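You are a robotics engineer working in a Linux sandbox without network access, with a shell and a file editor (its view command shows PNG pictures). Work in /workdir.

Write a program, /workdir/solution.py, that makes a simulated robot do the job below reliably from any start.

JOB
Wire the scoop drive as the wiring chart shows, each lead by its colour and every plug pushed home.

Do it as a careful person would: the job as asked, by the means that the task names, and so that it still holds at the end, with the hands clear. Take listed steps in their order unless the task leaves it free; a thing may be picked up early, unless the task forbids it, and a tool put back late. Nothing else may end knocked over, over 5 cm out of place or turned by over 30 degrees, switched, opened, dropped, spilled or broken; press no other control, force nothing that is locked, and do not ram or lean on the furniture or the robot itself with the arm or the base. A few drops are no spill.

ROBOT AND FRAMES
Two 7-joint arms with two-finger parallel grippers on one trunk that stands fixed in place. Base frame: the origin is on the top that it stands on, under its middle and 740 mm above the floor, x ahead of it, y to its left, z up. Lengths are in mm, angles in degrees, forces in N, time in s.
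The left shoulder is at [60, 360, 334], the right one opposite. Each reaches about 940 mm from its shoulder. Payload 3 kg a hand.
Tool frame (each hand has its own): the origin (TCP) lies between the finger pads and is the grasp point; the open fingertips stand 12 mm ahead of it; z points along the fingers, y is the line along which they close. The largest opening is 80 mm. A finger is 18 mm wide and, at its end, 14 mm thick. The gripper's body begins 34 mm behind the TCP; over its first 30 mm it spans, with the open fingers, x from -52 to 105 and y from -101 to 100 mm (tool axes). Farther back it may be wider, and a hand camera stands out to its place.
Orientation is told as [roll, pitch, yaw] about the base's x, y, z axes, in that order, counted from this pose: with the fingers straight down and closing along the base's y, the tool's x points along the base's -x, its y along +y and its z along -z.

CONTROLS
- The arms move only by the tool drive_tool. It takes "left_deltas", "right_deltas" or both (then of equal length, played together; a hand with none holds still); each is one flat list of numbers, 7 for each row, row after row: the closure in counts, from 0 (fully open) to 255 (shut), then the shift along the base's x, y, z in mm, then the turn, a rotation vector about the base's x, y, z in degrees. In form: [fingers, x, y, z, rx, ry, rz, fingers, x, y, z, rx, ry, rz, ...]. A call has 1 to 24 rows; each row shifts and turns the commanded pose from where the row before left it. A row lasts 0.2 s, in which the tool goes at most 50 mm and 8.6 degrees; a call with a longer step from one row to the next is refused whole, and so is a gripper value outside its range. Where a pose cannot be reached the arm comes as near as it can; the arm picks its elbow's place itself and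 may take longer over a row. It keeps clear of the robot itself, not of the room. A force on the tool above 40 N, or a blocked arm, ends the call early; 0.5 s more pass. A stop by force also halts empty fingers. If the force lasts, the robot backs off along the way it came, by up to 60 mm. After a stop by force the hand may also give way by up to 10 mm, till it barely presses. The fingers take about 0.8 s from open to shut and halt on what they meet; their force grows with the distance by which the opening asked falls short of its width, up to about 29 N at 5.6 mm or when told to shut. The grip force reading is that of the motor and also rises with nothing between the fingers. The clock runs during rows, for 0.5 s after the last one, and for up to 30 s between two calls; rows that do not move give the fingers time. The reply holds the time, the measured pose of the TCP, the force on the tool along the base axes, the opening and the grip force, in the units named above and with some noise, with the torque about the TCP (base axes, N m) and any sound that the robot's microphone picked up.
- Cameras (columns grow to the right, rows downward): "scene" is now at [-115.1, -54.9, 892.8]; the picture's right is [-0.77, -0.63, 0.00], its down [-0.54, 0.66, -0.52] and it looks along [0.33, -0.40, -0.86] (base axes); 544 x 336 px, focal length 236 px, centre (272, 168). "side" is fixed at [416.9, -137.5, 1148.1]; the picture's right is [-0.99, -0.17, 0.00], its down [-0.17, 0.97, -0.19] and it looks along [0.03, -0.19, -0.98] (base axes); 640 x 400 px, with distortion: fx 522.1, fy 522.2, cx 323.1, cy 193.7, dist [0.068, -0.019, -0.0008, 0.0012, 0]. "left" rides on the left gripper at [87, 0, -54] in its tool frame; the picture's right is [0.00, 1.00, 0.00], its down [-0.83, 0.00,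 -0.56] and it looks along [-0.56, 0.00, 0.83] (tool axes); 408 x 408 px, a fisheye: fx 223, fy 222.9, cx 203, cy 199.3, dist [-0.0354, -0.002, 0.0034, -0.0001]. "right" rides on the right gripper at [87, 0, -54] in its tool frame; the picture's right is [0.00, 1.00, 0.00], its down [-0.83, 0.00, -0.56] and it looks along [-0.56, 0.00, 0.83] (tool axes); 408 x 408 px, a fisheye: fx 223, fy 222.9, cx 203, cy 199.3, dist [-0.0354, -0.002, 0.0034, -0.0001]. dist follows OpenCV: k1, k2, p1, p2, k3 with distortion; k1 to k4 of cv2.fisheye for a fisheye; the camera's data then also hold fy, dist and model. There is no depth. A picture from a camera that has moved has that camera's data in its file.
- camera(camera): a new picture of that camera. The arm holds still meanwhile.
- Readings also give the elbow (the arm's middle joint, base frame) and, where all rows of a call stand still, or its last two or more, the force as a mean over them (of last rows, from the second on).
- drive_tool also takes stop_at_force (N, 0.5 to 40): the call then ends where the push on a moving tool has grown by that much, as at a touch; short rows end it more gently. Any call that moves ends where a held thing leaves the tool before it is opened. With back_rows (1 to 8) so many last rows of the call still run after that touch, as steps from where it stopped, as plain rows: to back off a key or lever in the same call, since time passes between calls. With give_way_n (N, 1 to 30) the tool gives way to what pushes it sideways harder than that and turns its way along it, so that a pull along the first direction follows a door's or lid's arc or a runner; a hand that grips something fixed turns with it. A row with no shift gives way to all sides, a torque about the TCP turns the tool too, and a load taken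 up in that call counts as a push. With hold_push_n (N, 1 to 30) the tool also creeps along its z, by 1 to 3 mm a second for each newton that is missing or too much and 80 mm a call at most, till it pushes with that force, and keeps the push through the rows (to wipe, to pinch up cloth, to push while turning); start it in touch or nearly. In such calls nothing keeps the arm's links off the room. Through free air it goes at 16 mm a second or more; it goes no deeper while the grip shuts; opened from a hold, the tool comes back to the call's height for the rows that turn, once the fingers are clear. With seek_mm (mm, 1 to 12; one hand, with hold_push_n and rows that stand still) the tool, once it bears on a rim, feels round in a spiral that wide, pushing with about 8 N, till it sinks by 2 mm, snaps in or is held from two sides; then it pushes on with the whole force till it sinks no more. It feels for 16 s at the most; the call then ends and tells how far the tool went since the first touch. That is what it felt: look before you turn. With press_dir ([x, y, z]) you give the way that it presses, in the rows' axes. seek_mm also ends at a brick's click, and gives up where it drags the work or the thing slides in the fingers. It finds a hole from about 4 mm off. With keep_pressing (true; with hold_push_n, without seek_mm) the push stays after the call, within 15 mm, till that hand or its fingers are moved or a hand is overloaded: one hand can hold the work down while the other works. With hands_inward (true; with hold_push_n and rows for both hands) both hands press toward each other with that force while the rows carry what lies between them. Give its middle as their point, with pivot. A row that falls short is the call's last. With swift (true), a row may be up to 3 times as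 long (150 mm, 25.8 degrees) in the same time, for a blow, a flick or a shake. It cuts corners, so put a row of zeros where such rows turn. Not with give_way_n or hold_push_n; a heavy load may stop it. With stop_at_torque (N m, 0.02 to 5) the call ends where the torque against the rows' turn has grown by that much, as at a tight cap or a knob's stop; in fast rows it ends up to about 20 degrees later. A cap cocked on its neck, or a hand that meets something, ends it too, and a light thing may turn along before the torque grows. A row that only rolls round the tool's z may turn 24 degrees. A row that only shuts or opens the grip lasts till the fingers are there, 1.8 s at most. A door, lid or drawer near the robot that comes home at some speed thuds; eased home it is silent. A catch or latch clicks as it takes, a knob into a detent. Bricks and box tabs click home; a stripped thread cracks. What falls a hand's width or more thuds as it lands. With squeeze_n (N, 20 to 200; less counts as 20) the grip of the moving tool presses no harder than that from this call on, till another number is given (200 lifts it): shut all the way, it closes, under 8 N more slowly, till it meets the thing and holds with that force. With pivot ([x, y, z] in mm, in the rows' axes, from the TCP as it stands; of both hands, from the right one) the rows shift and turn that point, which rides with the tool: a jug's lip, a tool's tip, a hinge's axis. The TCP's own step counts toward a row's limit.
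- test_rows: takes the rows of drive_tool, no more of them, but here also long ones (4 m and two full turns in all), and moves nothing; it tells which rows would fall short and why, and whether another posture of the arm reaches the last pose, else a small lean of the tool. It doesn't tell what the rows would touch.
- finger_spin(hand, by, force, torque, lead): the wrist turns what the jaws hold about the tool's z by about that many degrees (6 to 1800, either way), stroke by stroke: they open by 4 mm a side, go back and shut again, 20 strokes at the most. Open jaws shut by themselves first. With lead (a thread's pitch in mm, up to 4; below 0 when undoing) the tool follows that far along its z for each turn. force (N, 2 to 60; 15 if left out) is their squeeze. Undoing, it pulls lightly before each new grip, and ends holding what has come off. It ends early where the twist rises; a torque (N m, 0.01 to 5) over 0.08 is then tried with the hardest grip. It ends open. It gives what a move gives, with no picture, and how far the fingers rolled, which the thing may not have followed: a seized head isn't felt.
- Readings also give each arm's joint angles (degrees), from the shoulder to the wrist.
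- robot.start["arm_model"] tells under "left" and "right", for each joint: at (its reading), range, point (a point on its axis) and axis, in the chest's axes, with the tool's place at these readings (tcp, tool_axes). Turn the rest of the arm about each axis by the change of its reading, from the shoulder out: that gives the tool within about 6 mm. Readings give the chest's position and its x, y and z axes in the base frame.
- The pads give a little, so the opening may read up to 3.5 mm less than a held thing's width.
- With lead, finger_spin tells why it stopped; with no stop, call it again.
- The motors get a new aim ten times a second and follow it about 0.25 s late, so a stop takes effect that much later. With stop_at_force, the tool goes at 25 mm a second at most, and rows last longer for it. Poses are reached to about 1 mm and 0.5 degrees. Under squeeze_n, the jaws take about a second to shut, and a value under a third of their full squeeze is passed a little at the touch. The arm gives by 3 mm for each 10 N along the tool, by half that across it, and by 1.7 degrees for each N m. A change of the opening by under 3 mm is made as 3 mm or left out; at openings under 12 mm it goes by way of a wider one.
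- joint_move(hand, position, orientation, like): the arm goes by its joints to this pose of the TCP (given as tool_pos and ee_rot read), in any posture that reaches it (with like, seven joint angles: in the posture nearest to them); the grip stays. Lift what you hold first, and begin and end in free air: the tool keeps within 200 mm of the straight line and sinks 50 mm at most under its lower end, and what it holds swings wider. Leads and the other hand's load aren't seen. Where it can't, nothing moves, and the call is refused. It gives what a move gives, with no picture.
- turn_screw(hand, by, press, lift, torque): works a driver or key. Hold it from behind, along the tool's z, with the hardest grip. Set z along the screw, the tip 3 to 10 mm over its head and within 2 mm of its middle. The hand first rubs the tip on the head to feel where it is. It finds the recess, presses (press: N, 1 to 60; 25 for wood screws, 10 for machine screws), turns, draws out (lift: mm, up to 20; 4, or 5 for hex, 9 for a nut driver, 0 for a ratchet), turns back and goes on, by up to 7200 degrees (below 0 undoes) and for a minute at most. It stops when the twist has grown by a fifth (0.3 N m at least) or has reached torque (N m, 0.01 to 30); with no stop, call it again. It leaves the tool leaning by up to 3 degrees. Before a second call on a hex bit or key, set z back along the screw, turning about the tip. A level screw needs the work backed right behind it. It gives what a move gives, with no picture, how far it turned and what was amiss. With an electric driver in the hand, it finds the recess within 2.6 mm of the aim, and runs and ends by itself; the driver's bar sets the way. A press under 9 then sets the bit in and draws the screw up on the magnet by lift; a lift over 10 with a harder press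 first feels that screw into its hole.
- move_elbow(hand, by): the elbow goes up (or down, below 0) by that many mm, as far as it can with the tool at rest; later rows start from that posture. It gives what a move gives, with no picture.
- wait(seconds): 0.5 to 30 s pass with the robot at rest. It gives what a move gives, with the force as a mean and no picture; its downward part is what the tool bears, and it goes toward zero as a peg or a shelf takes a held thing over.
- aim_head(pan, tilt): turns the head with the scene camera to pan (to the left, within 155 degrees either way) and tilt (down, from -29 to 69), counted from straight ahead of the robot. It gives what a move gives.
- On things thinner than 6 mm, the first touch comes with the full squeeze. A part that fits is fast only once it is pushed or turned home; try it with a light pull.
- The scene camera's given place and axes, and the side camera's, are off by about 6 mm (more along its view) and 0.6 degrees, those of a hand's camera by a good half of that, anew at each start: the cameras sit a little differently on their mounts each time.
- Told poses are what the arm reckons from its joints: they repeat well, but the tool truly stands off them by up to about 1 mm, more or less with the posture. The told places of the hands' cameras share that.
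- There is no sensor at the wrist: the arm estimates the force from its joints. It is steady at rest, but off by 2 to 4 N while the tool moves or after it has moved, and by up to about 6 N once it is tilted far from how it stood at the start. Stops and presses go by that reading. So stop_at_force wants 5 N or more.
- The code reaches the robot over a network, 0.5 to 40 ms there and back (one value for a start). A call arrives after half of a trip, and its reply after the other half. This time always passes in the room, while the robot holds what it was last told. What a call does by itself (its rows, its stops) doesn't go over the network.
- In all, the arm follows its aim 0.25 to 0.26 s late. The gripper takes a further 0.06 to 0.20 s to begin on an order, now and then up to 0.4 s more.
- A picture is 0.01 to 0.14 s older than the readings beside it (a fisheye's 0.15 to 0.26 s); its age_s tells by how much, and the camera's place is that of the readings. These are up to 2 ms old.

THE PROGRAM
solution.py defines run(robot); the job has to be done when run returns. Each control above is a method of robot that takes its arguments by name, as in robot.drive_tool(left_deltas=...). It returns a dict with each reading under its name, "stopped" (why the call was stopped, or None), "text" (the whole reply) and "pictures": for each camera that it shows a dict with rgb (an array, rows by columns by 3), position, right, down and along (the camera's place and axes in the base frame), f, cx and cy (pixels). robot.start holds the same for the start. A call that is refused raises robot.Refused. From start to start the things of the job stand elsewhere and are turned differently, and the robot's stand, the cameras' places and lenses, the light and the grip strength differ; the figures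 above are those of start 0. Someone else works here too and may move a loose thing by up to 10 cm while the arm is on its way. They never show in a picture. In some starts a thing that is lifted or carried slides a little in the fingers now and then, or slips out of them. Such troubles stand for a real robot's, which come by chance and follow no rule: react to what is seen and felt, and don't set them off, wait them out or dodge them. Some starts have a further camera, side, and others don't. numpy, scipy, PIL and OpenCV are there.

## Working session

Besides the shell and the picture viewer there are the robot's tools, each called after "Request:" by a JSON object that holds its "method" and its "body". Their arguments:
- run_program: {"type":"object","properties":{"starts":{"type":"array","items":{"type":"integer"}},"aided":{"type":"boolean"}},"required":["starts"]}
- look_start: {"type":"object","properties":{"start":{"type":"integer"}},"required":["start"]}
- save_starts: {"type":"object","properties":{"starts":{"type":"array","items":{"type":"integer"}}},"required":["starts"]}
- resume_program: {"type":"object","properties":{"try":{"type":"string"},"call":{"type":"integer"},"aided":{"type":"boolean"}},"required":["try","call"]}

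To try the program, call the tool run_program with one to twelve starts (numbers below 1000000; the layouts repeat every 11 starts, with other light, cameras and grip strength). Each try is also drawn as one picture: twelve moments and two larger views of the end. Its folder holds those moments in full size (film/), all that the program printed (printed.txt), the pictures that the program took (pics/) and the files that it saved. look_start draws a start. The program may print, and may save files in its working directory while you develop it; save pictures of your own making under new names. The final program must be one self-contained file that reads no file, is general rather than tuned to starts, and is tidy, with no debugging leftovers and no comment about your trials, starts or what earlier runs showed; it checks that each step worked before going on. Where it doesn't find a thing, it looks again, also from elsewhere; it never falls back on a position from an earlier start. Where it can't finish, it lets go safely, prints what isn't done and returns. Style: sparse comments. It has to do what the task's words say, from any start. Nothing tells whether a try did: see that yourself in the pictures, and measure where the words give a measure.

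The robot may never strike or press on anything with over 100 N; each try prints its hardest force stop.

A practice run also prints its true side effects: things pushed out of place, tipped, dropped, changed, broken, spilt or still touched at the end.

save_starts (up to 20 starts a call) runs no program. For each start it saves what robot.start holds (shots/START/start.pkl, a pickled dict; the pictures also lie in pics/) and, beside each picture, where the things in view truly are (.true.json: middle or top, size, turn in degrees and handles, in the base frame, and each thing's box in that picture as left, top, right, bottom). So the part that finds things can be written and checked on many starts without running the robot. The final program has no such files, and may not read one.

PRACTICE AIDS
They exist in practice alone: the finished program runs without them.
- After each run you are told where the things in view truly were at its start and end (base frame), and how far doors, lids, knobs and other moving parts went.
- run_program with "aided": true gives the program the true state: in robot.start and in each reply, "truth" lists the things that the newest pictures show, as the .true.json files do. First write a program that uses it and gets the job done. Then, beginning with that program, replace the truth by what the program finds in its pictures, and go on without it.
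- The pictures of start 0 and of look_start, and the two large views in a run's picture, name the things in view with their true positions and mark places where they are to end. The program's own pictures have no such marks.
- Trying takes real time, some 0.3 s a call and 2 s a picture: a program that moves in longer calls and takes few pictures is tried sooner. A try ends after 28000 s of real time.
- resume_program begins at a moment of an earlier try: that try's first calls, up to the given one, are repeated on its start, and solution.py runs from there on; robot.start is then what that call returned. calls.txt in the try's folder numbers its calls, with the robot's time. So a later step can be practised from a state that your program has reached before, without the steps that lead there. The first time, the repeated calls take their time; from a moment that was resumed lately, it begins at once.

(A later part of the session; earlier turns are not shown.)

```bash
cd /workdir; cat src/e_plan.py
```

```text
# ---------------------------------------------------------------- choosing moves

# From the middle of one plug to that of the other, and the slack that bows a lead before it pushes.
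LEADS = {"red": (314.0, 15.0), "orange": (314.0, 15.0), "black": (366.0, 60.0),
         "green": (373.0, 60.0), "blue": (457.0, 100.0)}
# A lead that is plugged in at one end swings about a point before the socket, less what its bend takes.
BEND_GAP, BEND_LENGTH, LIFT_LENGTH = 120.0, 87.0, 15.0
# Outline of the gripper's body: ahead of the fingers (away from the camera) and to their left.
HAND_OUTLINE = np.vstack([box((-28, 28), (-101, 101), [0]), box((-105, 52), (-45, 45), [0])])
WRIST_LENGTH, WRIST_NEAREST, WRIST_FARTHEST = 210.0, 285.0, 785.0
OVER_CABLES, OVER_TABLE, UNDER_CABLES = 4.5, 2.0, 0.5
WEST_END, EAST_END, RAKE_WEST, RAKE_EAST = 300.0, 880.0, 270.0, 905.0
POOR_VALUE = -80.0
# Nearer to the modules than this, the gripper's body finds no room to take a plug.
SHADE = 95.0


@dataclass(frozen=True)
class Grip:
    """A plug held by its sides or farther back by its cable, the camera over tail or nose."""
    hand: str
    lean: float
    reverse: bool = False
    back: float = 0.0
    reach: float = WRIST_FARTHEST

    def tool(self, colour, clearance=OVER_CABLES):
        """The tool's pose in the plug's frame, the fingertips that far above its underside."""
        sin, cos = np.sin(np.radians(self.lean)), np.cos(np.radians(self.lean))
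        height = clearance + 12.0 * cos + 9.0 * abs(sin) - PLUG_SIZES[colour][1] / 2
        return Pose(np.array([-1.0 - self.back - 12.0 * sin, 0.0, height]),
                    frame(0.0, self.lean) @ turn("z", 180.0 * self.reverse) @ TOOL_DOWN)


RIGHT, LEFT = Grip("right", 12.0), Grip("left", 8.0, True)
GRIP_COSTS = {RIGHT: 0.0, Grip("right", -16.0, True): 2.0, Grip("right", 22.0): 8.0, LEFT: 25.0,
              Grip("right", 12.0, back=55.0): 30.0, Grip("right", -12.0, True, 55.0): 32.0}
# At full stretch the left forearm sinks to the height of the chart.
TOW_GRIPS = [Grip(hand, lean, back=55.0, reach=reach)
             for hand, reach in (("right", WRIST_FARTHEST), ("left", 745.0)) for lean in (10.0, -10.0)]


@dataclass(eq=False)
class Socket:
    colour: str
    pos: np.ndarray
    bend: np.ndarray
    twin: "Socket" = None
    filled: bool = False
    doubtful: bool = False
    mendings: int = 0

    @property
    def grip(self):
        """The right arm's own base keeps it from the nearest sockets."""
        return LEFT if span(self.bend - SHOULDERS["right"]) < 240.0 else RIGHT

    @property
    def hold(self):
        """The grip on a plug that stands in this socket: as deep as the modules' tops allow."""
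        return self.grip.tool(self.colour, OVER_CABLES if self.grip is LEFT else OVER_TABLE)

    @property
    def is_far(self):
        return span((self.pos + 2.0 * self.bend) / 3.0 - SHOULDERS["right"]) > WRIST_FARTHEST + 20.0

    @property
    def overshoot(self):
        """How far out of the right arm's ground the other plug would lie if this end went in first."""
        x = self.pos[0] + np.sign(self.twin.pos[0] - self.pos[0]) * (LEADS[self.colour][0] - BEND_LENGTH)
        return max(WEST_END - x, x - EAST_END, 0.0)

    @property
    def is_due(self):
        return self.twin.filled or self.overshoot <= self.twin.overshoot

    def unwound(self, yaw):
        """The plug's bearing, counted so that turning it to 90 leaves no loop in the lead."""
        return wrap(yaw, -20.0 if self.pos[0] > self.twin.pos[0] else 200.0)


def trail(plug, path):
    """Where a plug ends up while its lead's other end goes along a path of (place, length used up).

    Also gives how far the lead was pushed or left slack, which makes the outcome unsure."""
    length, bow = LEADS[plug.colour]
    pos, yaw, pushed = plug.pos, plug.yaw, 0.0
    first_slack = max(length - path[0][1] - span(pos - path[0][0]), 0.0)
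    for (start, used), (end, used_then) in zip(path, path[1:]):
        for share in np.linspace(0.1, 1.0, 10):
            away = pos - (start + share * (end - start))
            slack = length - used - share * (used_then - used) - span(away)
            pull, push = (-slack).clip(0), (slack - max(bow, first_slack)).clip(0)
            pos = pos + (push - pull)[..., None] * heading(bearing(away))
            yaw = yaw + wrap(bearing(away) - yaw) * (1 - np.exp(-pull / 40.0))
            pushed = pushed + push
    return pos, yaw, pushed + 0.5 * (slack - push - 30.0).clip(0)


def rake_stroke(row, plug, goal):
    """From and to which gap the fingers go to push the plug to the gap that is its goal."""
    gap = row.gap(plug.pos)
    way = np.sign(goal - gap)
    extent = abs(plug.pose.axes[:, :2].T @ row.inward) @ [20.0, PLUG_SIZES[plug.colour][0] / 2]
    return max(gap - way * (extent + 18.0), 17.0), goal - way * (extent + 6.0)


@dataclass
class Move:
    value: float
    kind: str
    plug: Plug
    socket: Socket
    spot: np.ndarray
    yaw: float = 0.0
    grip: Grip = None
    other: Plug = None

    def is_like(self, move):
        return self.socket is move.socket and self.grip is move.grip and span(self.plug.pos - move.plug.pos) < 15.0


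class Planner:
    """Weighs what can be done with a lead by how easily its plugs can be taken afterwards."""

    def __init__(self, plan, sockets):
        self.plan, self.row, self.sockets = plan, plan.row, sockets
        xs, gaps = np.meshgrid(np.arange(WEST_END, EAST_END, 12.0), np.arange(120.0, self.row.depth - 55.0, 12.0))
        self.spots = self.row.point(xs.ravel(), gaps.ravel())
        unfinished = dict.fromkeys(s.colour for s in sockets if not s.filled)
        self.ends = {colour: self.find_ends(colour) for colour in unfinished}
        self.finished = [colour for colour in COLOURS if colour not in unfinished]
        self.plugs = [plug for ends in self.ends.values() for plug, _ in ends]
        for plug in self.plugs:
            plan.add_nose(plug)
        self.shaded = [p for p in self.plugs if RAKE_WEST < p.pos[0] < RAKE_EAST and self.row.gap(p.pos) < SHADE]
        self.pinned = [(plug, colour) for plug in self.plugs for colour in self.ends
                       if colour != plug.colour and plan.lies_over(colour, plug)]

    def margins(self, grip, pos, yaw):
        """How clear the hand is of the modules there, and how far within its reach (mm)."""
        ahead, left, sin = heading(yaw), heading(yaw + 90.0), np.sin(np.radians(grip.lean))
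        pos = pos - grip.back * ahead
        corners = np.array([pos + ((-x if grip.reverse else x) - 34.0 * sin) * ahead + y * left
                            for x, y, _ in HAND_OUTLINE])
        stretch = span(pos - WRIST_LENGTH * sin * ahead - SHOULDERS[grip.hand])
        twist = abs(yaw - self.middle_yaw(grip, pos))
        reach = np.min([stretch - WRIST_NEAREST, grip.reach - stretch, 2.0 * (YAW_RANGE - 6.0 - twist),
                        span(corners - SHOULDERS["right"]).min(0) - 120.0], 0)
        return self.row.gap(corners).min(0) - 5.0, reach

    def fits(self, grip, pos, yaw):
        return np.min(self.margins(grip, pos, yaw), 0) > 0

    def middle_yaw(self, grip, pos):
        """The plug's bearing at which the wrist is in the middle of its range."""
        return bearing(pos - SHOULDERS[grip.hand]) + YAW_LEAD[grip.hand] + 180.0 * grip.reverse

    def litter(self, colour, pos):
        return 100.0 * self.plan.read(self.plan.litter[colour], pos)

    def in_lane(self, colour, pos):
        """Whether a plug there is in the way of one that has to be raked out of the shade."""
        lanes = [abs(pos[..., 0] - p.pos[0]) < 42.0 for p in self.shaded if p.colour != colour]
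        return np.any(lanes, 0) & (self.row.gap(pos) < 175.0)

    def spoil(self, colour, pos):
        return self.litter(colour, pos) + 25.0 * self.in_lane(colour, pos) - self.safety(pos)

    def draped(self, colour, start, end):
        """How many plugs of other leads would come to lie under this one if it ran from start to end."""
        count, run = 0.0, (end - start)[:, :2]
        for plug in self.plugs:
            offset = (plug.pose.place([-15.0, 0.0, 0.0]) - start)[..., :2]
            share = ((offset * run).sum(1) / (span(run) ** 2 + 1.0)).clip(0, 1)
            count += ramp(span(offset - share[:, None] * run), 50.0, 20.0) * (plug.colour != colour)
        return count

    def safety(self, pos):
        """Falls below zero towards the table's edge."""
        room = self.row.depth - self.row.gap(pos)
        return 0.2 * (room - 100.0).clip(None, 0) + (room - 40.0).clip(None, 0)

    def blocks(self, colour, footprint):
        return self.plan.read(self.plan.obstacles[colour], footprint).max() > 0.8

    def prospect(self, socket, pos, yaw):
        """How well a plug for this socket would lie there, 30 at best; the right hand can pass it on."""
        ease = -np.inf
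        for grip in {socket.grip, RIGHT}:
            clear, reach = self.margins(grip, pos, socket.unwound(yaw))
            ease = np.maximum(ease, np.minimum(clear.clip(-15.0, 30.0), reach) - 30.0 * (grip is not socket.grip))
        return ease - self.spoil(socket.colour, pos)

    def tethered_yaw(self, socket, pos):
        """The bearing that a plug takes there while its lead's other end is in this socket."""
        outward = self.row.yaw - 180.0
        return outward + 1.5 * wrap(bearing(pos - socket.pos + 30.0 * self.row.inward) - outward)

    def tethered_spots(self, socket):
        """The worth of each spot, and the bearing there, for a plug whose lead is in the twin socket."""
        yaws = self.tethered_yaw(socket.twin, self.spots)
        strain = span(self.spots - socket.twin.bend) - LEADS[socket.colour][0] + BEND_LENGTH
        value = self.prospect(socket, self.spots, yaws) - (-strain - 25.0).clip(0)
        return np.where(strain < 8.0, value, -np.inf), yaws

    def find_ends(self, colour):
        """The lead's plugs that lie in view, each with the socket on its own side."""
        free = [s for s in self.sockets if s.colour == colour and not s.filled]
        plugs = sorted(self.plan.plugs(colour, len(free)), key=lambda p: p.pos[0])
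        if len(plugs) == 1 and len(free) == 2:
            return [(plugs[0], s) for s, yaw in zip(free, (180.0, 0.0)) if abs(wrap(plugs[0].yaw - yaw)) < 125.0]
        return list(zip(plugs, free))

    def insertion(self, plug, socket, other):
        """Plug this end in, by way of the spot that tows the other end to the best place."""
        yaw = socket.unwound(plug.yaw)
        if not socket.is_due or not self.fits(socket.grip, plug.pos, yaw):
            return None
        crossed = max(self.litter(plug.colour, plug.pos) - 3.0, 0.0)
        if socket.twin.filled:
            return Move(30.0 - crossed, "insert", plug, socket, plug.pos, yaw, socket.grip)
        spots = np.vstack([plug.pos, self.spots])
        yaws = np.clip(socket.unwound(bearing(spots - other.pos)), min(yaw, 90.0), max(yaw, 90.0))
        stops = [socket.twin, socket] if socket.is_far else [socket]
        pos, _, unsure = trail(other, [(plug.pos, LIFT_LENGTH), (spots, LIFT_LENGTH),
                                       *((stop.bend, BEND_LENGTH) for stop in stops)])
        turned = self.tethered_yaw(socket, pos)
        value = self.prospect(socket.twin, pos, turned) - 0.4 * unsure - crossed
        value -= 0.02 * (span(spots - plug.pos) + span(spots - stops[0].bend) - span(plug.pos - stops[0].bend))
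        value[1:][self.margins(socket.grip, spots, yaws)[1][1:] < 15.0] = -np.inf
        best = np.argmax(value)
        return Move(value[best], "insert", plug, socket, spots[best], yaws[best], socket.grip,
                    Plug(plug.colour, lying(plug.colour, pos[best], turned[best])))

    def relocation(self, plug, socket, other, grip, needless):
        """Lay this plug where it, or the one that it tows, is easier to take."""
        spots, yaw = self.spots, wrap(plug.yaw, self.middle_yaw(grip, plug.pos))
        if not self.fits(grip, plug.pos, yaw):
            return None
        if socket.twin.filled:
            (value, yaws), pos = self.tethered_spots(socket), socket.twin.bend
            value -= needless
        else:
            pos, turned, unsure = trail(other, [(plug.pos, 0.0), (spots, 0.0)])
            yaws = bearing(spots - pos)
            towed = self.prospect(socket.twin, pos, turned) - self.spoil(plug.colour, spots)
            laid = self.prospect(socket, spots, yaws) + self.safety(pos) - 10.0 - needless
            value = np.maximum(towed if socket.twin.is_due else -np.inf, laid if socket.is_due else -np.inf)
            value -= 0.5 * unsure
        yaws = wrap(yaws, yaw)
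        value[~self.fits(grip, spots, yaws) | (span(spots - plug.pos) < 25.0)] = -np.inf
        value -= 0.02 * span(spots - plug.pos)
        value -= (40.0 if self.pins(plug.colour) else 8.0) * self.draped(plug.colour, pos, spots)
        best = np.argmax(value)
        return Move(value[best] - 20.0 - GRIP_COSTS[grip], "relocate", plug, socket, spots[best], yaws[best], grip)

    def resting_place(self, socket, other=None):
        """Spot and bearing for a plug that would not go in, such that its lead stays on the table."""
        colour = socket.colour
        if socket.twin.filled:
            value, yaws = self.tethered_spots(socket)
        else:
            if other is None:
                yaw = bearing(socket.twin.pos - socket.pos)
                other = Plug(colour, lying(colour, socket.bend + (LEADS[colour][0] - BEND_LENGTH) * heading(yaw), yaw))
            pos, _, unsure = trail(other, [(socket.bend, BEND_LENGTH), (self.spots, 0.0)])
            yaws = bearing(self.spots - pos)
            value = self.prospect(socket, self.spots, yaws) + 2.0 * self.safety(pos) - 0.5 * unsure
        yaws = socket.unwound(yaws)
        best = np.argmax(np.where(self.fits(socket.grip, self.spots, yaws), value, -np.inf))
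        return self.spots[best], yaws[best]

    def is_hemmed(self, plug, grip):
        """Whether another plug lies where the fingers would come down, or they would enter a finished loop."""
        if not grip.back and any(self.plan.crosses(colour, plug) for colour in self.finished):
            return True
        beside = (6.0 if grip.back else PLUG_SIZES[plug.colour][0] / 2) + np.arange(3.0, 22.0, 3.0)
        footprint = box(np.arange(-10.0, 9.0, 3.0) - grip.back, [*beside, *-beside], [0])
        return self.blocks(plug.colour, plug.pose.place(footprint))

    def picks(self, plug, socket, other, grips=GRIP_COSTS):
        """The best of each kind of move that begins by taking this plug."""
        colour, moves = plug.colour, [self.insertion(plug, socket, other)]
        ready = self.fits(socket.grip, plug.pos, socket.unwound(plug.yaw)) and not self.is_hemmed(plug, socket.grip)
        needless = 45.0 * (ready and not self.in_lane(colour, plug.pos))
        for grip in grips:
            yaw = self.plan.cable(plug, grip.back)[1] if grip.back else plug.yaw
            moves.append(self.relocation(Plug(colour, lying(colour, plug.pos, yaw)), socket, other, grip, needless))
        moves = [move for move in moves if move and move.value > -np.inf]
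        for move in moves:
            held = move.plug.pose.place([-move.grip.back, 0.0, 0.0])
            move.value -= (1.5 if move.grip.back else 0.5) * self.litter(colour, held)
            move.value -= 100.0 * self.is_hemmed(move.plug, move.grip) + 40.0 * any(p is plug for p, _ in self.pinned)
        return moves

    def in_loop(self, x, gap):
        """Whether that spot is within the loop of a lead that is plugged in at both ends."""
        return gap < 160.0 and any(s.filled and s.twin.filled and s.pos[0] - 25.0 < x < s.twin.pos[0] + 25.0
                                   and s.pos[0] < s.twin.pos[0] for s in self.sockets)

    def is_at_rim(self, plug):
        """Whether the plug lies at the outer rim of a finished loop, so that its nose may be under it."""
        x, gap = plug.pos[0], self.row.gap(plug.pos)
        beyond = self.row.point(x + np.arange(-15.0, 16.0, 3.0)[:, None], gap + np.arange(15.0, 55.0, 3.0))
        inside = any(self.plan.read(self.plan.tint[colour], beyond).max() > 0.5 for colour in self.finished)
        return self.in_loop(x, gap) and not inside

    def rakings(self, plug, socket, other):
        """Push the plug square to the row, out of the modules' shade or the other leads' way."""
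        gap, x = self.row.gap(plug.pos), plug.pos[0]
        beside = min((abs(s.pos[0] - x) for s in self.sockets if s.filled), default=np.inf)
        if not RAKE_WEST < x < RAKE_EAST or not 22.0 < gap < self.row.depth or (gap < 70.0 and beside < 45.0):
            return []
        moves = []
        for goal in np.arange(120.0, self.row.depth - 70.0, 12.0):
            spot, start = self.row.point(x, goal), rake_stroke(self.row, plug, goal)[0]
            outward = np.sign(goal - gap)
            if abs(goal - gap) < 20.0 or (goal > 135.0 and outward > 0 and self.in_loop(x, start)):
                continue
            raked = Plug(plug.colour, lying(plug.colour, spot, plug.yaw))
            then = self.picks(raked, socket, other, list(GRIP_COSTS)[:2])
            landing = self.row.point(x + np.arange(-18.0, 19.0, 3.0)[:, None], start + np.arange(-9.0, 10.0, 3.0))
            lane = self.row.point(x + np.arange(-24.0, 25.0, 6.0)[:, None], np.arange(gap, goal, 4.0 * outward))
            cost = 15.0 + 0.15 * abs(goal - gap) + 0.4 * self.litter(plug.colour, lane[4]).max()
            cost += (20.0 if gap < SHADE else 100.0) * self.blocks(plug.colour, lane)
            cost += 100.0 * (self.blocks(plug.colour, landing) or self.in_loop(x, start))
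            if then:
                moves.append(Move(max(move.value for move in then) - cost, "rake", plug, socket, spot))
        return sorted(moves, key=lambda move: -move.value)[:1]

    def towings(self, colour):
        """For a lead with no plug to be had: drag it into the open by its cable."""
        points, bearings = self.plan.strands(colour)
        free = [s for s in self.sockets if s.colour == colour and not s.filled]
        twin, moves = free[0].twin, []
        anchor = twin.pos if twin.filled else self.spots.mean(0)
        for grip, flip in product(TOW_GRIPS, (0.0, 180.0) if len(points) else ()):
            lost = max([plug.pos for plug, _ in self.ends[colour]] or points, key=lambda p: span(p - anchor))
            yaws = wrap(bearings + flip, self.middle_yaw(grip, points))
            ahead = grip.back * heading(yaws)
            cost = np.where(self.fits(grip, points + ahead, yaws), 1.5 * self.litter(colour, points), np.inf)
            k = np.argmin(cost + 0.1 * span(points - lost))
            used = LEADS[colour][0] - span(points[k] - lost) - (15.0 if self.ends[colour] else 60.0)
            pos, turned, _ = trail(Plug(colour, lying(colour, lost, bearing(lost - points[k]))),
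                                   [(points[k], used), (self.spots, used)])
            value = np.max([self.prospect(s, pos, turned) for s in free], 0) - 0.02 * span(self.spots - points[k])
            taut = twin.filled & (span(self.spots - twin.bend) > span(points[k] - twin.bend))
            close = span(self.spots - points[k]) < 40.0
            value[taut | close | ~self.fits(grip, self.spots + ahead[k], yaws[k])] = -np.inf
            best = np.argmax(value)
            haste = 0.0 if points[k, 0] < RAKE_WEST else POOR_VALUE - 30.0
            stand_in = Plug(colour, lying(colour, points[k] + ahead[k], yaws[k]))
            moves.append(Move(value[best] - cost[k] + haste, "relocate", stand_in, free[0],
                              self.spots[best] + ahead[k], yaws[k], grip))
        return [move for move in moves if move.value > -np.inf]

    def pins(self, colour):
        """Whether this lead lies on a plug whose turn comes before its own."""
        turns = sorted(self.ends, key=lambda name: not any(s.filled for s in self.sockets if s.colour == name))
        return any(over == colour and turns.index(plug.colour) < turns.index(colour) for plug, over in self.pinned)

    def is_urgent(self, move):
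        colour = move.plug.colour
        return move.kind == "relocate" and (move.grip in TOW_GRIPS or self.pins(colour) or self.plan.overhangs(colour))

    def buried(self, move):
        """How many plugs by the modules would be shut in by the lead that this move plugs in."""
        west, east = sorted((move.socket.pos[0], move.socket.twin.pos[0]))
        return sum(west - 45.0 < p.pos[0] < east + 45.0 for p in self.shaded
                   if move.kind == "insert" and p.colour != move.plug.colour)

    def makes_room(self, move):
        before, after = self.in_lane(move.plug.colour, np.array([move.plug.pos, move.spot]))
        return move.kind == "relocate" and move.value > -25.0 and before and not after

    def frees(self, move):
        return move.kind == "rake" and any(plug is move.plug for plug in self.shaded)

    def moves(self, colour):
        ends = self.ends[colour]
        moves = []
        for plug, socket in ends:
            unseen = lying(colour, plug.pose.place([-LEADS[colour][0], 0.0, 0.0]), plug.yaw + 180.0)
            other = next((p for p, _ in ends if p is not plug), Plug(colour, unseen))
            moves += self.picks(plug, socket, other) + self.rakings(plug, socket, other)
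        return moves
```

```bash
cd /workdir; ./lg.sh runs/049_start199 | head -120
```

```text
== runs/049_start199
relocate red (505,160,19) s303 via (781,168,7) v-29 |c 0.72 L2.6
rake red (471,207,-171) s191 via (471,144,0) v4
relocate red (470,142,168) s191 via (396,144,177) v-6 |c 0.72 L1.8
insert red (396,144,178) leftR s191 via (348,132,175) v55 -> (418,140,6) |c 0.78 L2.3 |p-1.3+
rake orange (603,61,12) s465 via (604,144,0) v-30
rake black (499,90,149) s515 via (499,132,0) v-53
insert orange (293,124,173) s368 via (312,120,173) v22 -> (594,145,5) |c 0.73 L0.1 |p-0.4+
insert orange (600,136,8) s465 via (600,136,8) v11 |c 0.75 L14.7 |p-2.3+
insert black (491,121,173) s515 via (491,121,173) v-6 -> (786,53,38) |c 0.79 L1.6 |p-1.7+
rake black (790,76,32) s712 via (790,120,0) v7
insert black (792,118,17) s712 via (792,118,17) v39 |c 0.92 L2.3 |p0.5+
insert green (539,153,179) s565 via (539,153,179) v9 -> (849,156,9) |c 0.65 L15.0 |rim |p-0.4+
insert red (409,172,3) s303 via (409,172,3) v-6 |c 0.70 L25.7 |p0.4+
relocate green (847,174,1) rightC s778 via (840,144,11) v-24 |c 0.93 L8.0
insert green (841,145,12) s778 via (841,145,12) v33 |c 0.79 L6.6 |p0.7+
insert blue (827,209,-3) s891 via (708,156,5) v19 -> (524,164,165) |c 0.80 L4.1 |p4.1 NO
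SETBACK the fingers did not close on the plug [612. -191.8 41. ] 16.6 [12. 33. 9. 129. 34. -2. -107.]
relocate blue (267,182,169) rightC s615 via (301,168,166) v-47 |c 0.98 L0.4
relocate blue (300,169,167) rightF s615 via (324,156,164) v-31 |c 0.78 L0.2
relocate blue (325,155,157) s615 via (312,120,153) v-89 |c 0.76 L0.1 |rim
relocate blue (311,121,149) rightC s615 via (324,156,154) v-141 |c 0.96 L5.2
relocate blue (326,159,155) s615 via (324,120,151) v-106 |c 0.78 L0.1 |rim
relocate blue (321,124,151) rightC s615 via (300,156,158) v-141 |c 1.00 L4.0
SETBACK something is in the fingers way [370.9 -302.8 26.2] 20.0 [21. 14. -6. 161. 34. 17. -171.]
relocate blue (320,124,150) rightC s615 via (325,168,157) v-188 |c 0.97 L5.0
SETBACK something is in the fingers way [371.3 -302.4 26.3] 20.0 [46. 17. -29. 159. 50. 22. -181.]
relocate blue (320,124,152) s615 via (324,156,155) v-202 |c 0.66 L3.7 |rim
relocate blue (327,159,150) s615 via (324,120,146) v-146 |c 0.76 L0.1 |rim
relocate blue (322,121,147) s615 via (324,156,150) v-142 |c 0.66 L3.6 |rim
relocate blue (326,158,150) s615 via (324,120,146) v-146 |c 0.76 L0.2 |rim
relocate blue (320,124,148) s615 via (324,156,151) v-135 |c 0.63 L2.9 |rim
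relocate blue (326,159,149) s615 via (324,120,145) v-154 |c 0.76 L0.1 |rim
relocate blue (323,123,145) s615 via (324,156,149) v-154 |c 0.68 L3.3 |rim
relocate blue (326,159,149) s615 via (324,120,145) v-154 |c 0.75 L0.1 |rim
relocate blue (322,121,147) s615 via (324,156,150) v-142 |c 0.63 L2.8 |rim
relocate blue (327,160,150) s615 via (324,120,146) v-147 |c 0.77 L0.1 |rim
relocate blue (319,126,150) s615 via (325,168,154) v-221 |c 0.67 L2.1 |rim
relocate blue (327,172,153) s615 via (324,120,148) v-132 |c 0.75 L0.1
relocate blue (322,125,149) s615 via (324,156,152) v-127 |c 0.66 L2.2 |rim
relocate blue (327,159,150) s615 via (324,120,146) v-146 |c 0.77 L0.2 |rim
relocate blue (323,122,145) s615 via (324,156,149) v-155 |c 0.69 L3.5 |rim
relocate blue (327,158,148) s615 via (324,120,144) v-162 |c 0.75 L0.1 |rim
relocate blue (325,121,141) s615 via (324,156,145) v-184 |c 0.66 L2.0 |rim
relocate blue (326,159,145) s615 via (312,120,142) v-184 |c 0.77 L0.1 |rim
relocate blue (307,124,145) s615 via (324,144,146) v-258 |c 0.64 L5.6 |rim
relocate blue (328,146,146) s615 via (324,120,143) v-167 |c 0.75 L0.2
relocate blue (322,122,144) s615 via (324,156,148) v-163 |c 0.65 L4.0 |rim
relocate blue (327,161,148) s615 via (324,120,144) v-162 |c 0.77 L0.1
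relocate blue (323,123,145) s615 via (336,156,148) v-155 |c 0.67 L4.4 |rim
relocate blue (338,160,147) s615 via (324,120,144) v-165 |c 0.78 L0.2
relocate blue (321,122,145) s615 via (324,156,149) v-155 |c 0.65 L3.7 |rim
relocate blue (326,159,149) s615 via (324,120,145) v-154 |c 0.76 L0.1 |rim
relocate blue (320,124,148) s615 via (324,156,151) v-235 |c 0.64 L2.6 |rim
INSPECT False [1:0 1:0 1:1 1:-1 1:-1 1:0 1:0 1:0 0:6 0:-101]
RESEAT blue 615.0 5.900000000000034 |p0.7+
INSPECT False [1:-1 1:1 1:2 1:0 1:-1 1:0 1:0 1:0 1:0 0:-100]
END [blue] t=1451 
```

```bash
cd /workdir; n=$(grep -n "MOVE insert blue" runs/049_start199/log.txt | head -1 | cut -d: -f1); sed -n "$n,+42p" runs/049_start199/log.txt | cut -c1-330
```

```text
MOVE insert blue (827,209,-3) right s891 via (708,156,5) v19 -> (524,164,165)
right 17 {} [ 822.9 -358.7  110.7] [0.2, -12.3, -3.5] 34.0 [-0.9, -0.3, 0.0] [ 4. 48. -4. 83.  4. 37.  2.] None t=606 
look 55
CLOSE [ 1.1 -1.3  0. ] 0 0.80 lit 4.1 
right 2 {} [ 825.  -358.5   40.5] [-0.1, -11.9, -3.4] 24.0 [-0.7, 2.2, 1.7] [ 4. 56. -4. 79.  4. 33.  2.] None t=607 
right 1 {'stop_at_force': 12} [ 824.8 -359.3   17.6] [-0.1, -11.9, -2.9] 24.0 [-0.7, -0.9, 0.7] [ 3. 59. -4. 78.  4. 31.  1.] None t=609 
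right 5 {} [ 824.8 -359.1   17.6] [-0.1, -11.9, -2.9] 15.1 [-0.6, -0.9, 1.0] [ 3. 59. -4. 78.  4. 31.  1.] None t=610 
right 9 {'hold_push_n': 29.0, 'press_dir': [-0.0, -0.0, -1.0], 'squeeze_n': 20.0} [ 827.9 -358.9   16.1] [0.1, -12.8, -3.0] 15.4 [-8.9, -1.3, 28.3] [ 3. 60. -4. 77.  4. 30.  1.] None t=613 
right 3 {'squeeze_n': 200.0} [ 827.2 -359.    16.3] [0.1, -12.8, -3.1] 15.1 [1.1, 1.0, 8.0] [ 3. 60. -4. 78.  4. 30.  1.] None t=614 
level 2.0
free
right 4 {} [ 824.1 -359.2   40.5] [0.2, -12.1, -3.1] 15.1 [-1.7, 0.8, -1.9] [ 3. 56. -4. 80.  4. 32.  1.] None t=615 
right 8 {} [ 705.7 -305.    74.8] [-0.3, -11.9, 5.4] 15.1 [-0.3, -0.1, -0.6] [  7.  35.  -2. 114.   2.  19.  -2.] None t=618 
test [ 890.8 -162.    43.9] right hand would fall short: row 2, 3 (row 2: the arm is stretched; short by 24.0 mm and 9.0 degrees; no clear posture reaches the last pose from here)
right 11 {} [ 615.1 -255.9  110.1] [0.4, -11.9, 89.8] 15.1 [1.3, 0.1, -2.3] [-24.  27.  32. 125.  -4.  31. -81.] None t=620 
jump right [ 615.4 -256.2  109.8] [  16.   23.   -6.  124.   26.   34. -102.] None t=622 
test [ 890.8 -162.    43.9] right hand would fall short: row 1, 2 (row 1: the arm is stretched; short by 29.0 mm and 0.0 degrees; no clear posture reaches the last pose from here)
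right 2 {} [ 614.3 -245.7   75.4] [-0.3, -12.0, 90.3] 15.1 [-1.0, 0.4, -1.5] [  15.   27.   -4.  124.   28.   30. -104.] None t=623 
right 7 {} [ 615.2 -194.9   42.6] [-0.2, -13.6, 90.2] 15.1 [0.5, 0.3, -1.7] [  16.   33.    0.  120.   31.   26. -102.] None t=625 
angles (0.0, 1.5)
right 2 {} [ 615.7 -182.7   44. ] [0.3, -12.1, 90.5] 15.1 [2.0, -2.5, 0.7] [ 19.  33.  -1. 119.  28.  27. -98.] None t=626 
right 10 {'hold_push_n': 8.0, 'press_dir': [-0.003147195662423942, 0.9999950475674679, 0.0], 'seek_mm': 4} [ 614.4 -169.8   44.2] [0.0, -11.1, 89.6] 15.1 [-0.6, -2.2, -0.9] [ 20.  34.  -2. 119.  27.  26. -95.] stopped in row 10 (right hand): it sank and bears again, or is held from two sides; the commanded pose is now the measur
PUSH 8.0 4 4.1 t=634 the right tool went since the first touch: [-0.7, 4.6, 0.4] | stopped in row 10 (right hand): it sank an
right 4 {} [ 614.4 -169.8   44.2] [0.0, -11.1, 89.6] 28.1 [-1.8, -1.5, -0.9] [ 20.  34.  -2. 119.  27.  26. -95.] None t=635 
right 6 {} [ 613.2 -192.    41.3] [-18.1, -9.4, 93.3] 28.1 [0.0, -0.8, -1.6] [  12.   34.   10.  129.   34.   -3. -107.] None t=637 
right 5 {} [ 612.  -191.8   41. ] [-17.5, -9.4, 93.2] 16.6 [0.9, -1.9, -0.4] [  12.   33.    9.  129.   34.   -2. -107.] None t=639 
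SETBACK the fingers did not close on the plug [ 612.  -191.8   41. ] 16.6 [  12.   33.    9.  129.   34.   -2. -107.]
right 3 {} [ 612.7 -191.3   40.8] [-18.2, -9.7, 93.3] 25.6 [-0.7, -1.1, -2.0] [  11.   34.   10.  129.   34.   -3. -108.] None t=640 
right 2 {} [ 612.6 -191.2  110.4] [-18.2, -9.6, 93.3] 25.6 [0.2, 0.4, -1.1] [  18.   22.    2.  133.   30.    5. -102.] None t=641 
right 7 {} [ 740.5 -319.2  240. ] [4.9, 10.3, 90.9] 0.0 [-1.9, -1.1, -0.5] [ 24.  34. -24.  86.   3.  68. -88.] None t=643 
look 56
jump right [ 740.4 -319.2  240.5] [  5.  32.   2.  86. -11.  68. -80.] None t=645 
right 9 {} [ 430.  -320.   239.6] [10.1, 9.9, 91.7] 0.0 [-1.2, -0.5, -0.4] [  6. -16.   4. 150.  -8.  59. -76.] None t=647 
look 57
   blue [('rel', 267.0, -47)]
MOVE relocate blue (267,182,169) rightC s615 via (301,168,166) v-47 None
right 15 {} [ 324.7 -343.8  109. ] [0.0, -12.1, 169.0] 34.0 [0.1, -0.4, -0.2] [  21.  -14.  -21.  172.   -5.   32. -164.] None t=652 
look 58
CLOSE [0. 0. 0.] 0 0.98 lit 0.4 
right 2 {} [ 324.9 -342.9   36.6] [0.0, -12.2, 169.0] 20.0 [-1.0, -1.6, -0.7] [  27.    8.  -18.  169.   25.   16. -185.] None t=653 
right 1 {'stop_at_force': 12} [ 323.7 -343.6   14.1] [0.1, -11.8, 169.1] 20.0 [0.1, -1.5, 4.7] [  21.   14.   -9.  167.   36.   12. -193.] None t=654 
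right 5 {} [ 323.6 -343.6   14.5] [0.1, -11.7, 169.1] 3.1 [0.1, -1.0, 0.4] [  21.   14.   -9.  167.   36.   12. -193.] None t=656 
free
```

```bash
cd /workdir; grep -h -B4 -A1 "^level" runs/049_start1{65,69,99}/log.txt | grep -E "hold_push|squeeze_n': 200|^level" | cut -c1-260 | head -70
```

```text
left 9 {'hold_push_n': 29.0, 'press_dir': [-0.0, -0.0, -1.0], 'squeeze_n': 20.0} [ 326.2 -320.8   13.1] [0.1, 7.5, -12.5] 12.7 [-0.2, 1.8, 2.0] [61. 61.  9. 71. -2. 53. 55.] stopped in row 7 (left hand): the force on the tool passed its limit at 40 N (the read
left 3 {'squeeze_n': 200.0} [ 326.5 -320.9   24.1] [0.1, 7.5, -12.5] 12.4 [-0.2, -1.1, -0.6] [61. 60.  9. 71. -2. 54. 55.] None t=147 stops so far: 1, the hardest at 40 N
level 4.5
left 9 {'hold_push_n': 29.0, 'press_dir': [-0.0, -0.0, -1.0], 'squeeze_n': 20.0} [ 328.3 -373.4   14. ] [0.4, 8.6, 160.0] 12.4 [-1.1, 8.8, 28.0] [  70.   66.    1.   63.  -11.   46. -122.] None t=213 stops so far: 1, the hardest at 40 N
left 3 {'squeeze_n': 200.0} [ 327.2 -371.9   14.2] [0.2, 8.4, 160.0] 12.2 [2.1, -0.7, 7.2] [  70.   66.    2.   63.  -11.   46. -122.] None t=214 stops so far: 1, the hardest at 40 N
level 3.6
right 9 {'hold_push_n': 29.0, 'press_dir': [-0.0, -0.0, -1.0], 'squeeze_n': 20.0} [ 427.6 -303.2   14.2] [-0.1, -12.0, 170.0] 12.7 [-0.9, 1.8, -1.0] [  13.   20.   -3.  151.   15.   21. -175.] stopped in row 4 (right hand): the force on the tool passed its lim
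right 3 {'squeeze_n': 200.0} [ 426.9 -303.3   25.6] [-0.1, -12.0, 170.0] 12.4 [0.3, 1.7, -2.8] [  13.   18.   -4.  151.   14.   22. -174.] None t=305 stops so far: 2, the hardest at 40 N
level 1.4
right 9 {'hold_push_n': 29.0, 'press_dir': [-0.0, -0.0, -1.0], 'squeeze_n': 20.0} [ 502.4 -387.8   13.9] [0.3, -12.2, -29.9] 12.7 [-8.8, -1.8, 29.5] [ 12.  28. -20. 148. -36.  -7.  62.] None t=343 stops so far: 2, the hardest at 40 N
right 3 {'squeeze_n': 200.0} [ 501.3 -387.3   14.9] [0.1, -12.1, -29.9] 12.4 [-2.9, 0.2, 0.6] [ 12.  28. -20. 148. -36.  -7.  62.] None t=344 stops so far: 2, the hardest at 40 N
level 1.7
right 9 {'hold_push_n': 29.0, 'press_dir': [-0.0, -0.0, -1.0], 'squeeze_n': 20.0} [ 472.3 -270.3   14.1] [0.0, -12.1, -169.3] 18.4 [-2.7, 1.1, 0.6] [  13.   24.   -1.  142.    2.   26. -180.] stopped in row 5 (right hand): the force on the tool passed its limi
right 3 {'squeeze_n': 200.0} [ 472.  -270.5   25.8] [0.0, -12.1, -169.2] 18.4 [-2.4, -0.8, -0.7] [  13.   22.   -1.  142.    1.   28. -180.] None t=404 stops so far: 3, the hardest at 40 N
level 4.0
right 9 {'hold_push_n': 29.0, 'press_dir': [-0.0, -0.0, -1.0], 'squeeze_n': 20.0} [ 754.6 -295.2   17.2] [-0.2, -12.4, 6.7] 18.4 [-11.4, 0.5, 28.4] [ 23.  51. -18.  97.  32.  24. -22.] None t=439 stops so far: 3, the hardest at 40 N
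right 3 {'squeeze_n': 200.0} [ 754.5 -295.4   17.6] [-0.1, -12.3, 6.7] 18.2 [-0.3, 1.1, 6.3] [ 23.  51. -18.  97.  31.  24. -22.] None t=440 stops so far: 3, the hardest at 40 N
level 0.9
right 9 {'hold_push_n': 29.0, 'press_dir': [-0.0, -0.0, -1.0], 'squeeze_n': 20.0} [ 547.4 -319.6   14. ] [0.0, -11.7, -178.2] 16.3 [-11.9, 0.5, 28.4] [  16.   31.  -10.  128.   12.   33. -185.] None t=472 stops so far: 3, the hardest at 40 N
right 3 {'squeeze_n': 200.0} [ 545.5 -320.    14.2] [0.3, -12.1, -177.9] 16.1 [-1.7, 1.3, 0.4] [  16.   31.  -10.  129.   11.   33. -185.] None t=473 stops so far: 3, the hardest at 40 N
level 4.1
right 9 {'hold_push_n': 29.0, 'press_dir': [-0.0, -0.0, -1.0], 'squeeze_n': 20.0} [ 797.3 -320.6   13.9] [0.0, -12.5, 2.6] 16.6 [-10.4, -2.5, 29.6] [ 9. 55. -7. 87. 11. 26. -6.] None t=508 stops so far: 3, the hardest at 40 N
right 3 {'squeeze_n': 200.0} [ 796.6 -320.5   14.1] [0.1, -12.5, 2.6] 16.1 [0.5, -0.4, 8.3] [ 9. 55. -6. 87. 11. 26. -6.] None t=509 stops so far: 3, the hardest at 40 N
level 4.2
right 9 {'hold_push_n': 29.0, 'press_dir': [-0.0, -0.0, -1.0], 'squeeze_n': 20.0} [ 684.6 -419.3   14.2] [0.5, -12.3, -1.3] 15.6 [-3.5, 0.3, 2.4] [ -4.  41.  -0. 115.   8.  11. -11.] stopped in row 5 (right hand): the force on the tool passed its limit at 40 N
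right 3 {'squeeze_n': 200.0} [ 684.3 -419.5   25.3] [0.5, -12.3, -1.3] 15.4 [-2.4, 0.4, 0.7] [ -4.  40.  -0. 116.   8.  12. -11.] None t=544 stops so far: 4, the hardest at 40 N
level 3.9
right 9 {'hold_push_n': 29.0, 'press_dir': [-0.0, -0.0, -1.0], 'squeeze_n': 20.0} [ 499.5 -376.8   14.1] [-0.3, -11.6, -176.7] 15.6 [-1.6, 0.6, -0.6] [  -7.   26.    4.  138.   -6.   27. -181.] stopped in row 6 (right hand): the force on the tool passed its li
right 3 {'squeeze_n': 200.0} [ 498.9 -377.    25.2] [-0.3, -11.6, -176.6] 15.4 [-2.1, 1.3, -2.2] [  -7.   24.    4.  139.   -6.   29. -181.] None t=575 stops so far: 5, the hardest at 40 N
level 4.0
left 9 {'hold_push_n': 29.0, 'press_dir': [-0.0, -0.0, -1.0], 'squeeze_n': 20.0} [ 316.9 -288.3   13.2] [0.0, 7.6, -17.7] 12.6 [0.0, 0.1, 0.5] [61. 55.  8. 83. -1. 48. 49.] stopped in row 4 (left hand): the force on the tool passed its limit at 40 N (the readi
left 3 {'squeeze_n': 200.0} [ 317.3 -288.7   24.9] [0.0, 7.6, -17.7] 12.6 [0.4, -0.7, 0.1] [61. 54.  8. 83. -1. 49. 49.] None t=174 stops so far: 1, the hardest at 40 N
level 4.4
left 9 {'hold_push_n': 29.0, 'press_dir': [-0.0, -0.0, -1.0], 'squeeze_n': 20.0} [ 320.  -300.7   13.2] [-0.3, 7.4, -11.8] 12.6 [-3.8, 7.3, 29.5] [67. 56.  0. 79.  8. 49. 50.] None t=290 stops so far: 1, the hardest at 40 N
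left 3 {'squeeze_n': 200.0} [ 319.8 -299.7   13.3] [-0.4, 7.5, -12.4] 12.2 [0.5, -3.5, 6.7] [67. 56.  1. 80.  8. 49. 50.] None t=291 stops so far: 1, the hardest at 40 N
level 4.4
left 9 {'hold_push_n': 29.0, 'press_dir': [-0.0, -0.0, -1.0], 'squeeze_n': 20.0} [ 343.1 -386.5   13.3] [0.2, 8.1, 157.2] 12.6 [-4.3, 11.6, 29.7] [  69.   72.    3.   52.  -11.   51. -127.] None t=355 stops so far: 1, the hardest at 40 N
left 3 {'squeeze_n': 200.0} [ 342.9 -386.    13.4] [0.4, 8.4, 157.2] 12.2 [2.3, -4.3, 7.6] [  69.   71.    3.   53.  -11.   50. -127.] None t=356 stops so far: 1, the hardest at 40 N
level 4.3
right 9 {'hold_push_n': 29.0, 'press_dir': [-0.0, -0.0, -1.0], 'squeeze_n': 20.0} [ 575.9 -286.3   14.7] [-0.1, -12.0, 164.7] 12.6 [3.8, -1.3, -0.3] [   4.   34.    3.  122.    5.   35. -162.] stopped in row 3 (right hand): the force on the tool passed its lim
right 3 {'squeeze_n': 200.0} [ 576.4 -286.8   26.6] [-0.1, -12.0, 164.7] 12.2 [2.1, -0.3, -1.4] [   4.   32.    3.  123.    5.   36. -162.] None t=466 stops so far: 2, the hardest at 40 N
level 0.9
right 9 {'hold_push_n': 29.0, 'press_dir': [-0.0, -0.0, -1.0], 'squeeze_n': 20.0} [ 533.5 -341.4   14.8] [-0.1, -12.4, -9.8] 12.6 [-7.5, -1.3, 30.4] [ 10.  29.  -7. 146.  -1.  -6.  15.] None t=565 stops so far: 2, the hardest at 40 N
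right 3 {'squeeze_n': 200.0} [ 532.7 -342.    15.2] [-0.1, -12.3, -9.8] 12.2 [2.3, -0.6, -0.5] [ 10.  29.  -7. 146.  -1.  -6.  15.] None t=566 stops so far: 2, the hardest at 40 N
level 0.8
right 9 {'hold_push_n': 29.0, 'press_dir': [-0.0, -0.0, -1.0], 'squeeze_n': 20.0} [ 539.1 -273.8   17.4] [0.3, -11.5, -160.3] 18.4 [-6.4, -2.0, 28.4] [   9.   30.    2.  130.   -6.   32. -184.] None t=624 stops so far: 2, the hardest at 40 N
right 3 {'squeeze_n': 200.0} [ 536.9 -274.    18.8] [-0.1, -11.9, -159.8] 18.0 [1.9, -1.3, 0.5] [   8.   29.    2.  130.   -6.   33. -185.] None t=625 stops so far: 2, the hardest at 40 N
level 0.7
right 9 {'hold_push_n': 29.0, 'press_dir': [-0.0, -0.0, -1.0], 'squeeze_n': 20.0} [ 757.1 -265.9   15. ] [0.0, -11.9, 5.4] 18.4 [2.6, -0.3, 1.8] [13. 50. -5. 97.  9. 22. -3.] stopped in row 5 (right hand): the force on the tool passed its limit at 40 N (the re
right 3 {'squeeze_n': 200.0} [ 757. -265.   26.] [0.0, -11.9, 5.4] 18.4 [2.6, -1.0, -1.7] [13. 49. -6. 97.  8. 22. -3.] None t=681 stops so far: 3, the hardest at 40 N
level 3.1
right 9 {'hold_push_n': 29.0, 'press_dir': [-0.0, -0.0, -1.0], 'squeeze_n': 20.0} [ 700.1 -371.6   15.2] [0.1, -12.4, -20.6] 16.6 [-6.8, -2.0, 29.6] [  5.  43.  -6. 112.  -2.  14.  24.] None t=713 stops so far: 3, the hardest at 40 N
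right 3 {'squeeze_n': 200.0} [ 699.6 -371.5   15.2] [0.2, -12.3, -20.6] 16.2 [3.4, -1.7, 4.9] [  5.  42.  -6. 112.  -2.  14.  24.] None t=714 stops so far: 3, the hardest at 40 N
level 2.9
right 9 {'hold_push_n': 29.0, 'press_dir': [-0.0, -0.0, -1.0], 'squeeze_n': 20.0} [ 747.8 -266.    15. ] [-0.3, -12.0, 61.5] 16.6 [-10.5, 0.4, 28.9] [ 12.  50.  -5.  94.  26.  31. -75.] None t=770 stops so far: 3, the hardest at 40 N
right 3 {'squeeze_n': 200.0} [ 747.8 -266.    15.1] [-0.3, -12.1, 61.5] 16.2 [2.8, 1.4, 5.2] [ 12.  50.  -5.  94.  26.  31. -75.] None t=772 stops so far: 3, the hardest at 40 N
level 3.1
right 9 {'hold_push_n': 29.0, 'press_dir': [-0.0, -0.0, -1.0], 'squeeze_n': 20.0} [ 447.4 -309.8   17.4] [0.2, -11.7, 165.8] 16.6 [-5.2, -2.2, 28.7] [  28.   23.  -17.  147.   28.   25. -181.] None t=803 stops so far: 3, the hardest at 40 N
right 3 {'squeeze_n': 200.0} [ 445.5 -310.1   20.1] [0.2, -12.1, 166.1] 16.2 [3.7, -1.4, -1.6] [  28.   22.  -17.  147.   27.   25. -180.] None t=804 stops so far: 3, the hardest at 40 N
level 0.7
right 9 {'hold_push_n': 29.0, 'press_dir': [-0.0, -0.0, -1.0], 'squeeze_n': 20.0} [ 656.1 -275.5   17.8] [0.7, -12.6, 7.4] 15.5 [-5.3, 0.2, 28.0] [ 12.  38.  -2. 121.  11.   8.  -8.] None t=837 stops so far: 3, the hardest at 40 N
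right 3 {'squeeze_n': 200.0} [ 655.8 -275.8   18.6] [0.6, -12.4, 6.9] 15.1 [2.1, 2.1, 4.4] [ 12.  38.  -3. 121.  11.   8.  -8.] None t=838 stops so far: 3, the hardest at 40 N
level 0.3
right 9 {'hold_push_n': 29.0, 'press_dir': [-0.0, -0.0, -1.0], 'squeeze_n': 20.0} [ 492.3 -359.9   14.4] [0.0, -11.5, -178.7] 15.5 [-6.7, -0.2, 28.3] [  -2.   25.    2.  140.   -2.   26. -180.] None t=883 stops so far: 3, the hardest at 40 N
right 3 {'squeeze_n': 200.0} [ 490.  -360.1   16.2] [-0.3, -11.9, -178.6] 15.5 [0.5, -1.0, -1.8] [  -3.   25.    2.  140.   -2.   27. -180.] None t=884 stops so far: 3, the hardest at 40 N
level 3.7
right 9 {'hold_push_n': 29.0, 'press_dir': [-0.0, -0.0, -1.0], 'squeeze_n': 20.0} [ 485.3 -277.7   14.6] [-0.2, -11.7, 169.2] 16.6 [0.4, -0.8, 0.6] [  10.   25.    1.  140.    9.   26. -167.] stopped in row 4 (right hand): the force on the tool passed its limi
right 3 {'squeeze_n': 200.0} [ 485.1 -277.6   26.5] [-0.2, -11.7, 169.2] 16.2 [1.2, 0.5, -2.4] [  10.   23.    1.  141.    9.   27. -167.] None t=940 stops so far: 4, the hardest at 40 N
level 3.5
right 9 {'hold_push_n': 29.0, 'press_dir': [-0.0, -0.0, -1.0], 'squeeze_n': 20.0} [ 787.5 -333.1   15.3] [0.0, -12.1, -2.0] 16.6 [-11.4, 0.0, 29.1] [10. 54. -8. 90. 11. 25. -2.] None t=998 stops so far: 4, the hardest at 40 N
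```

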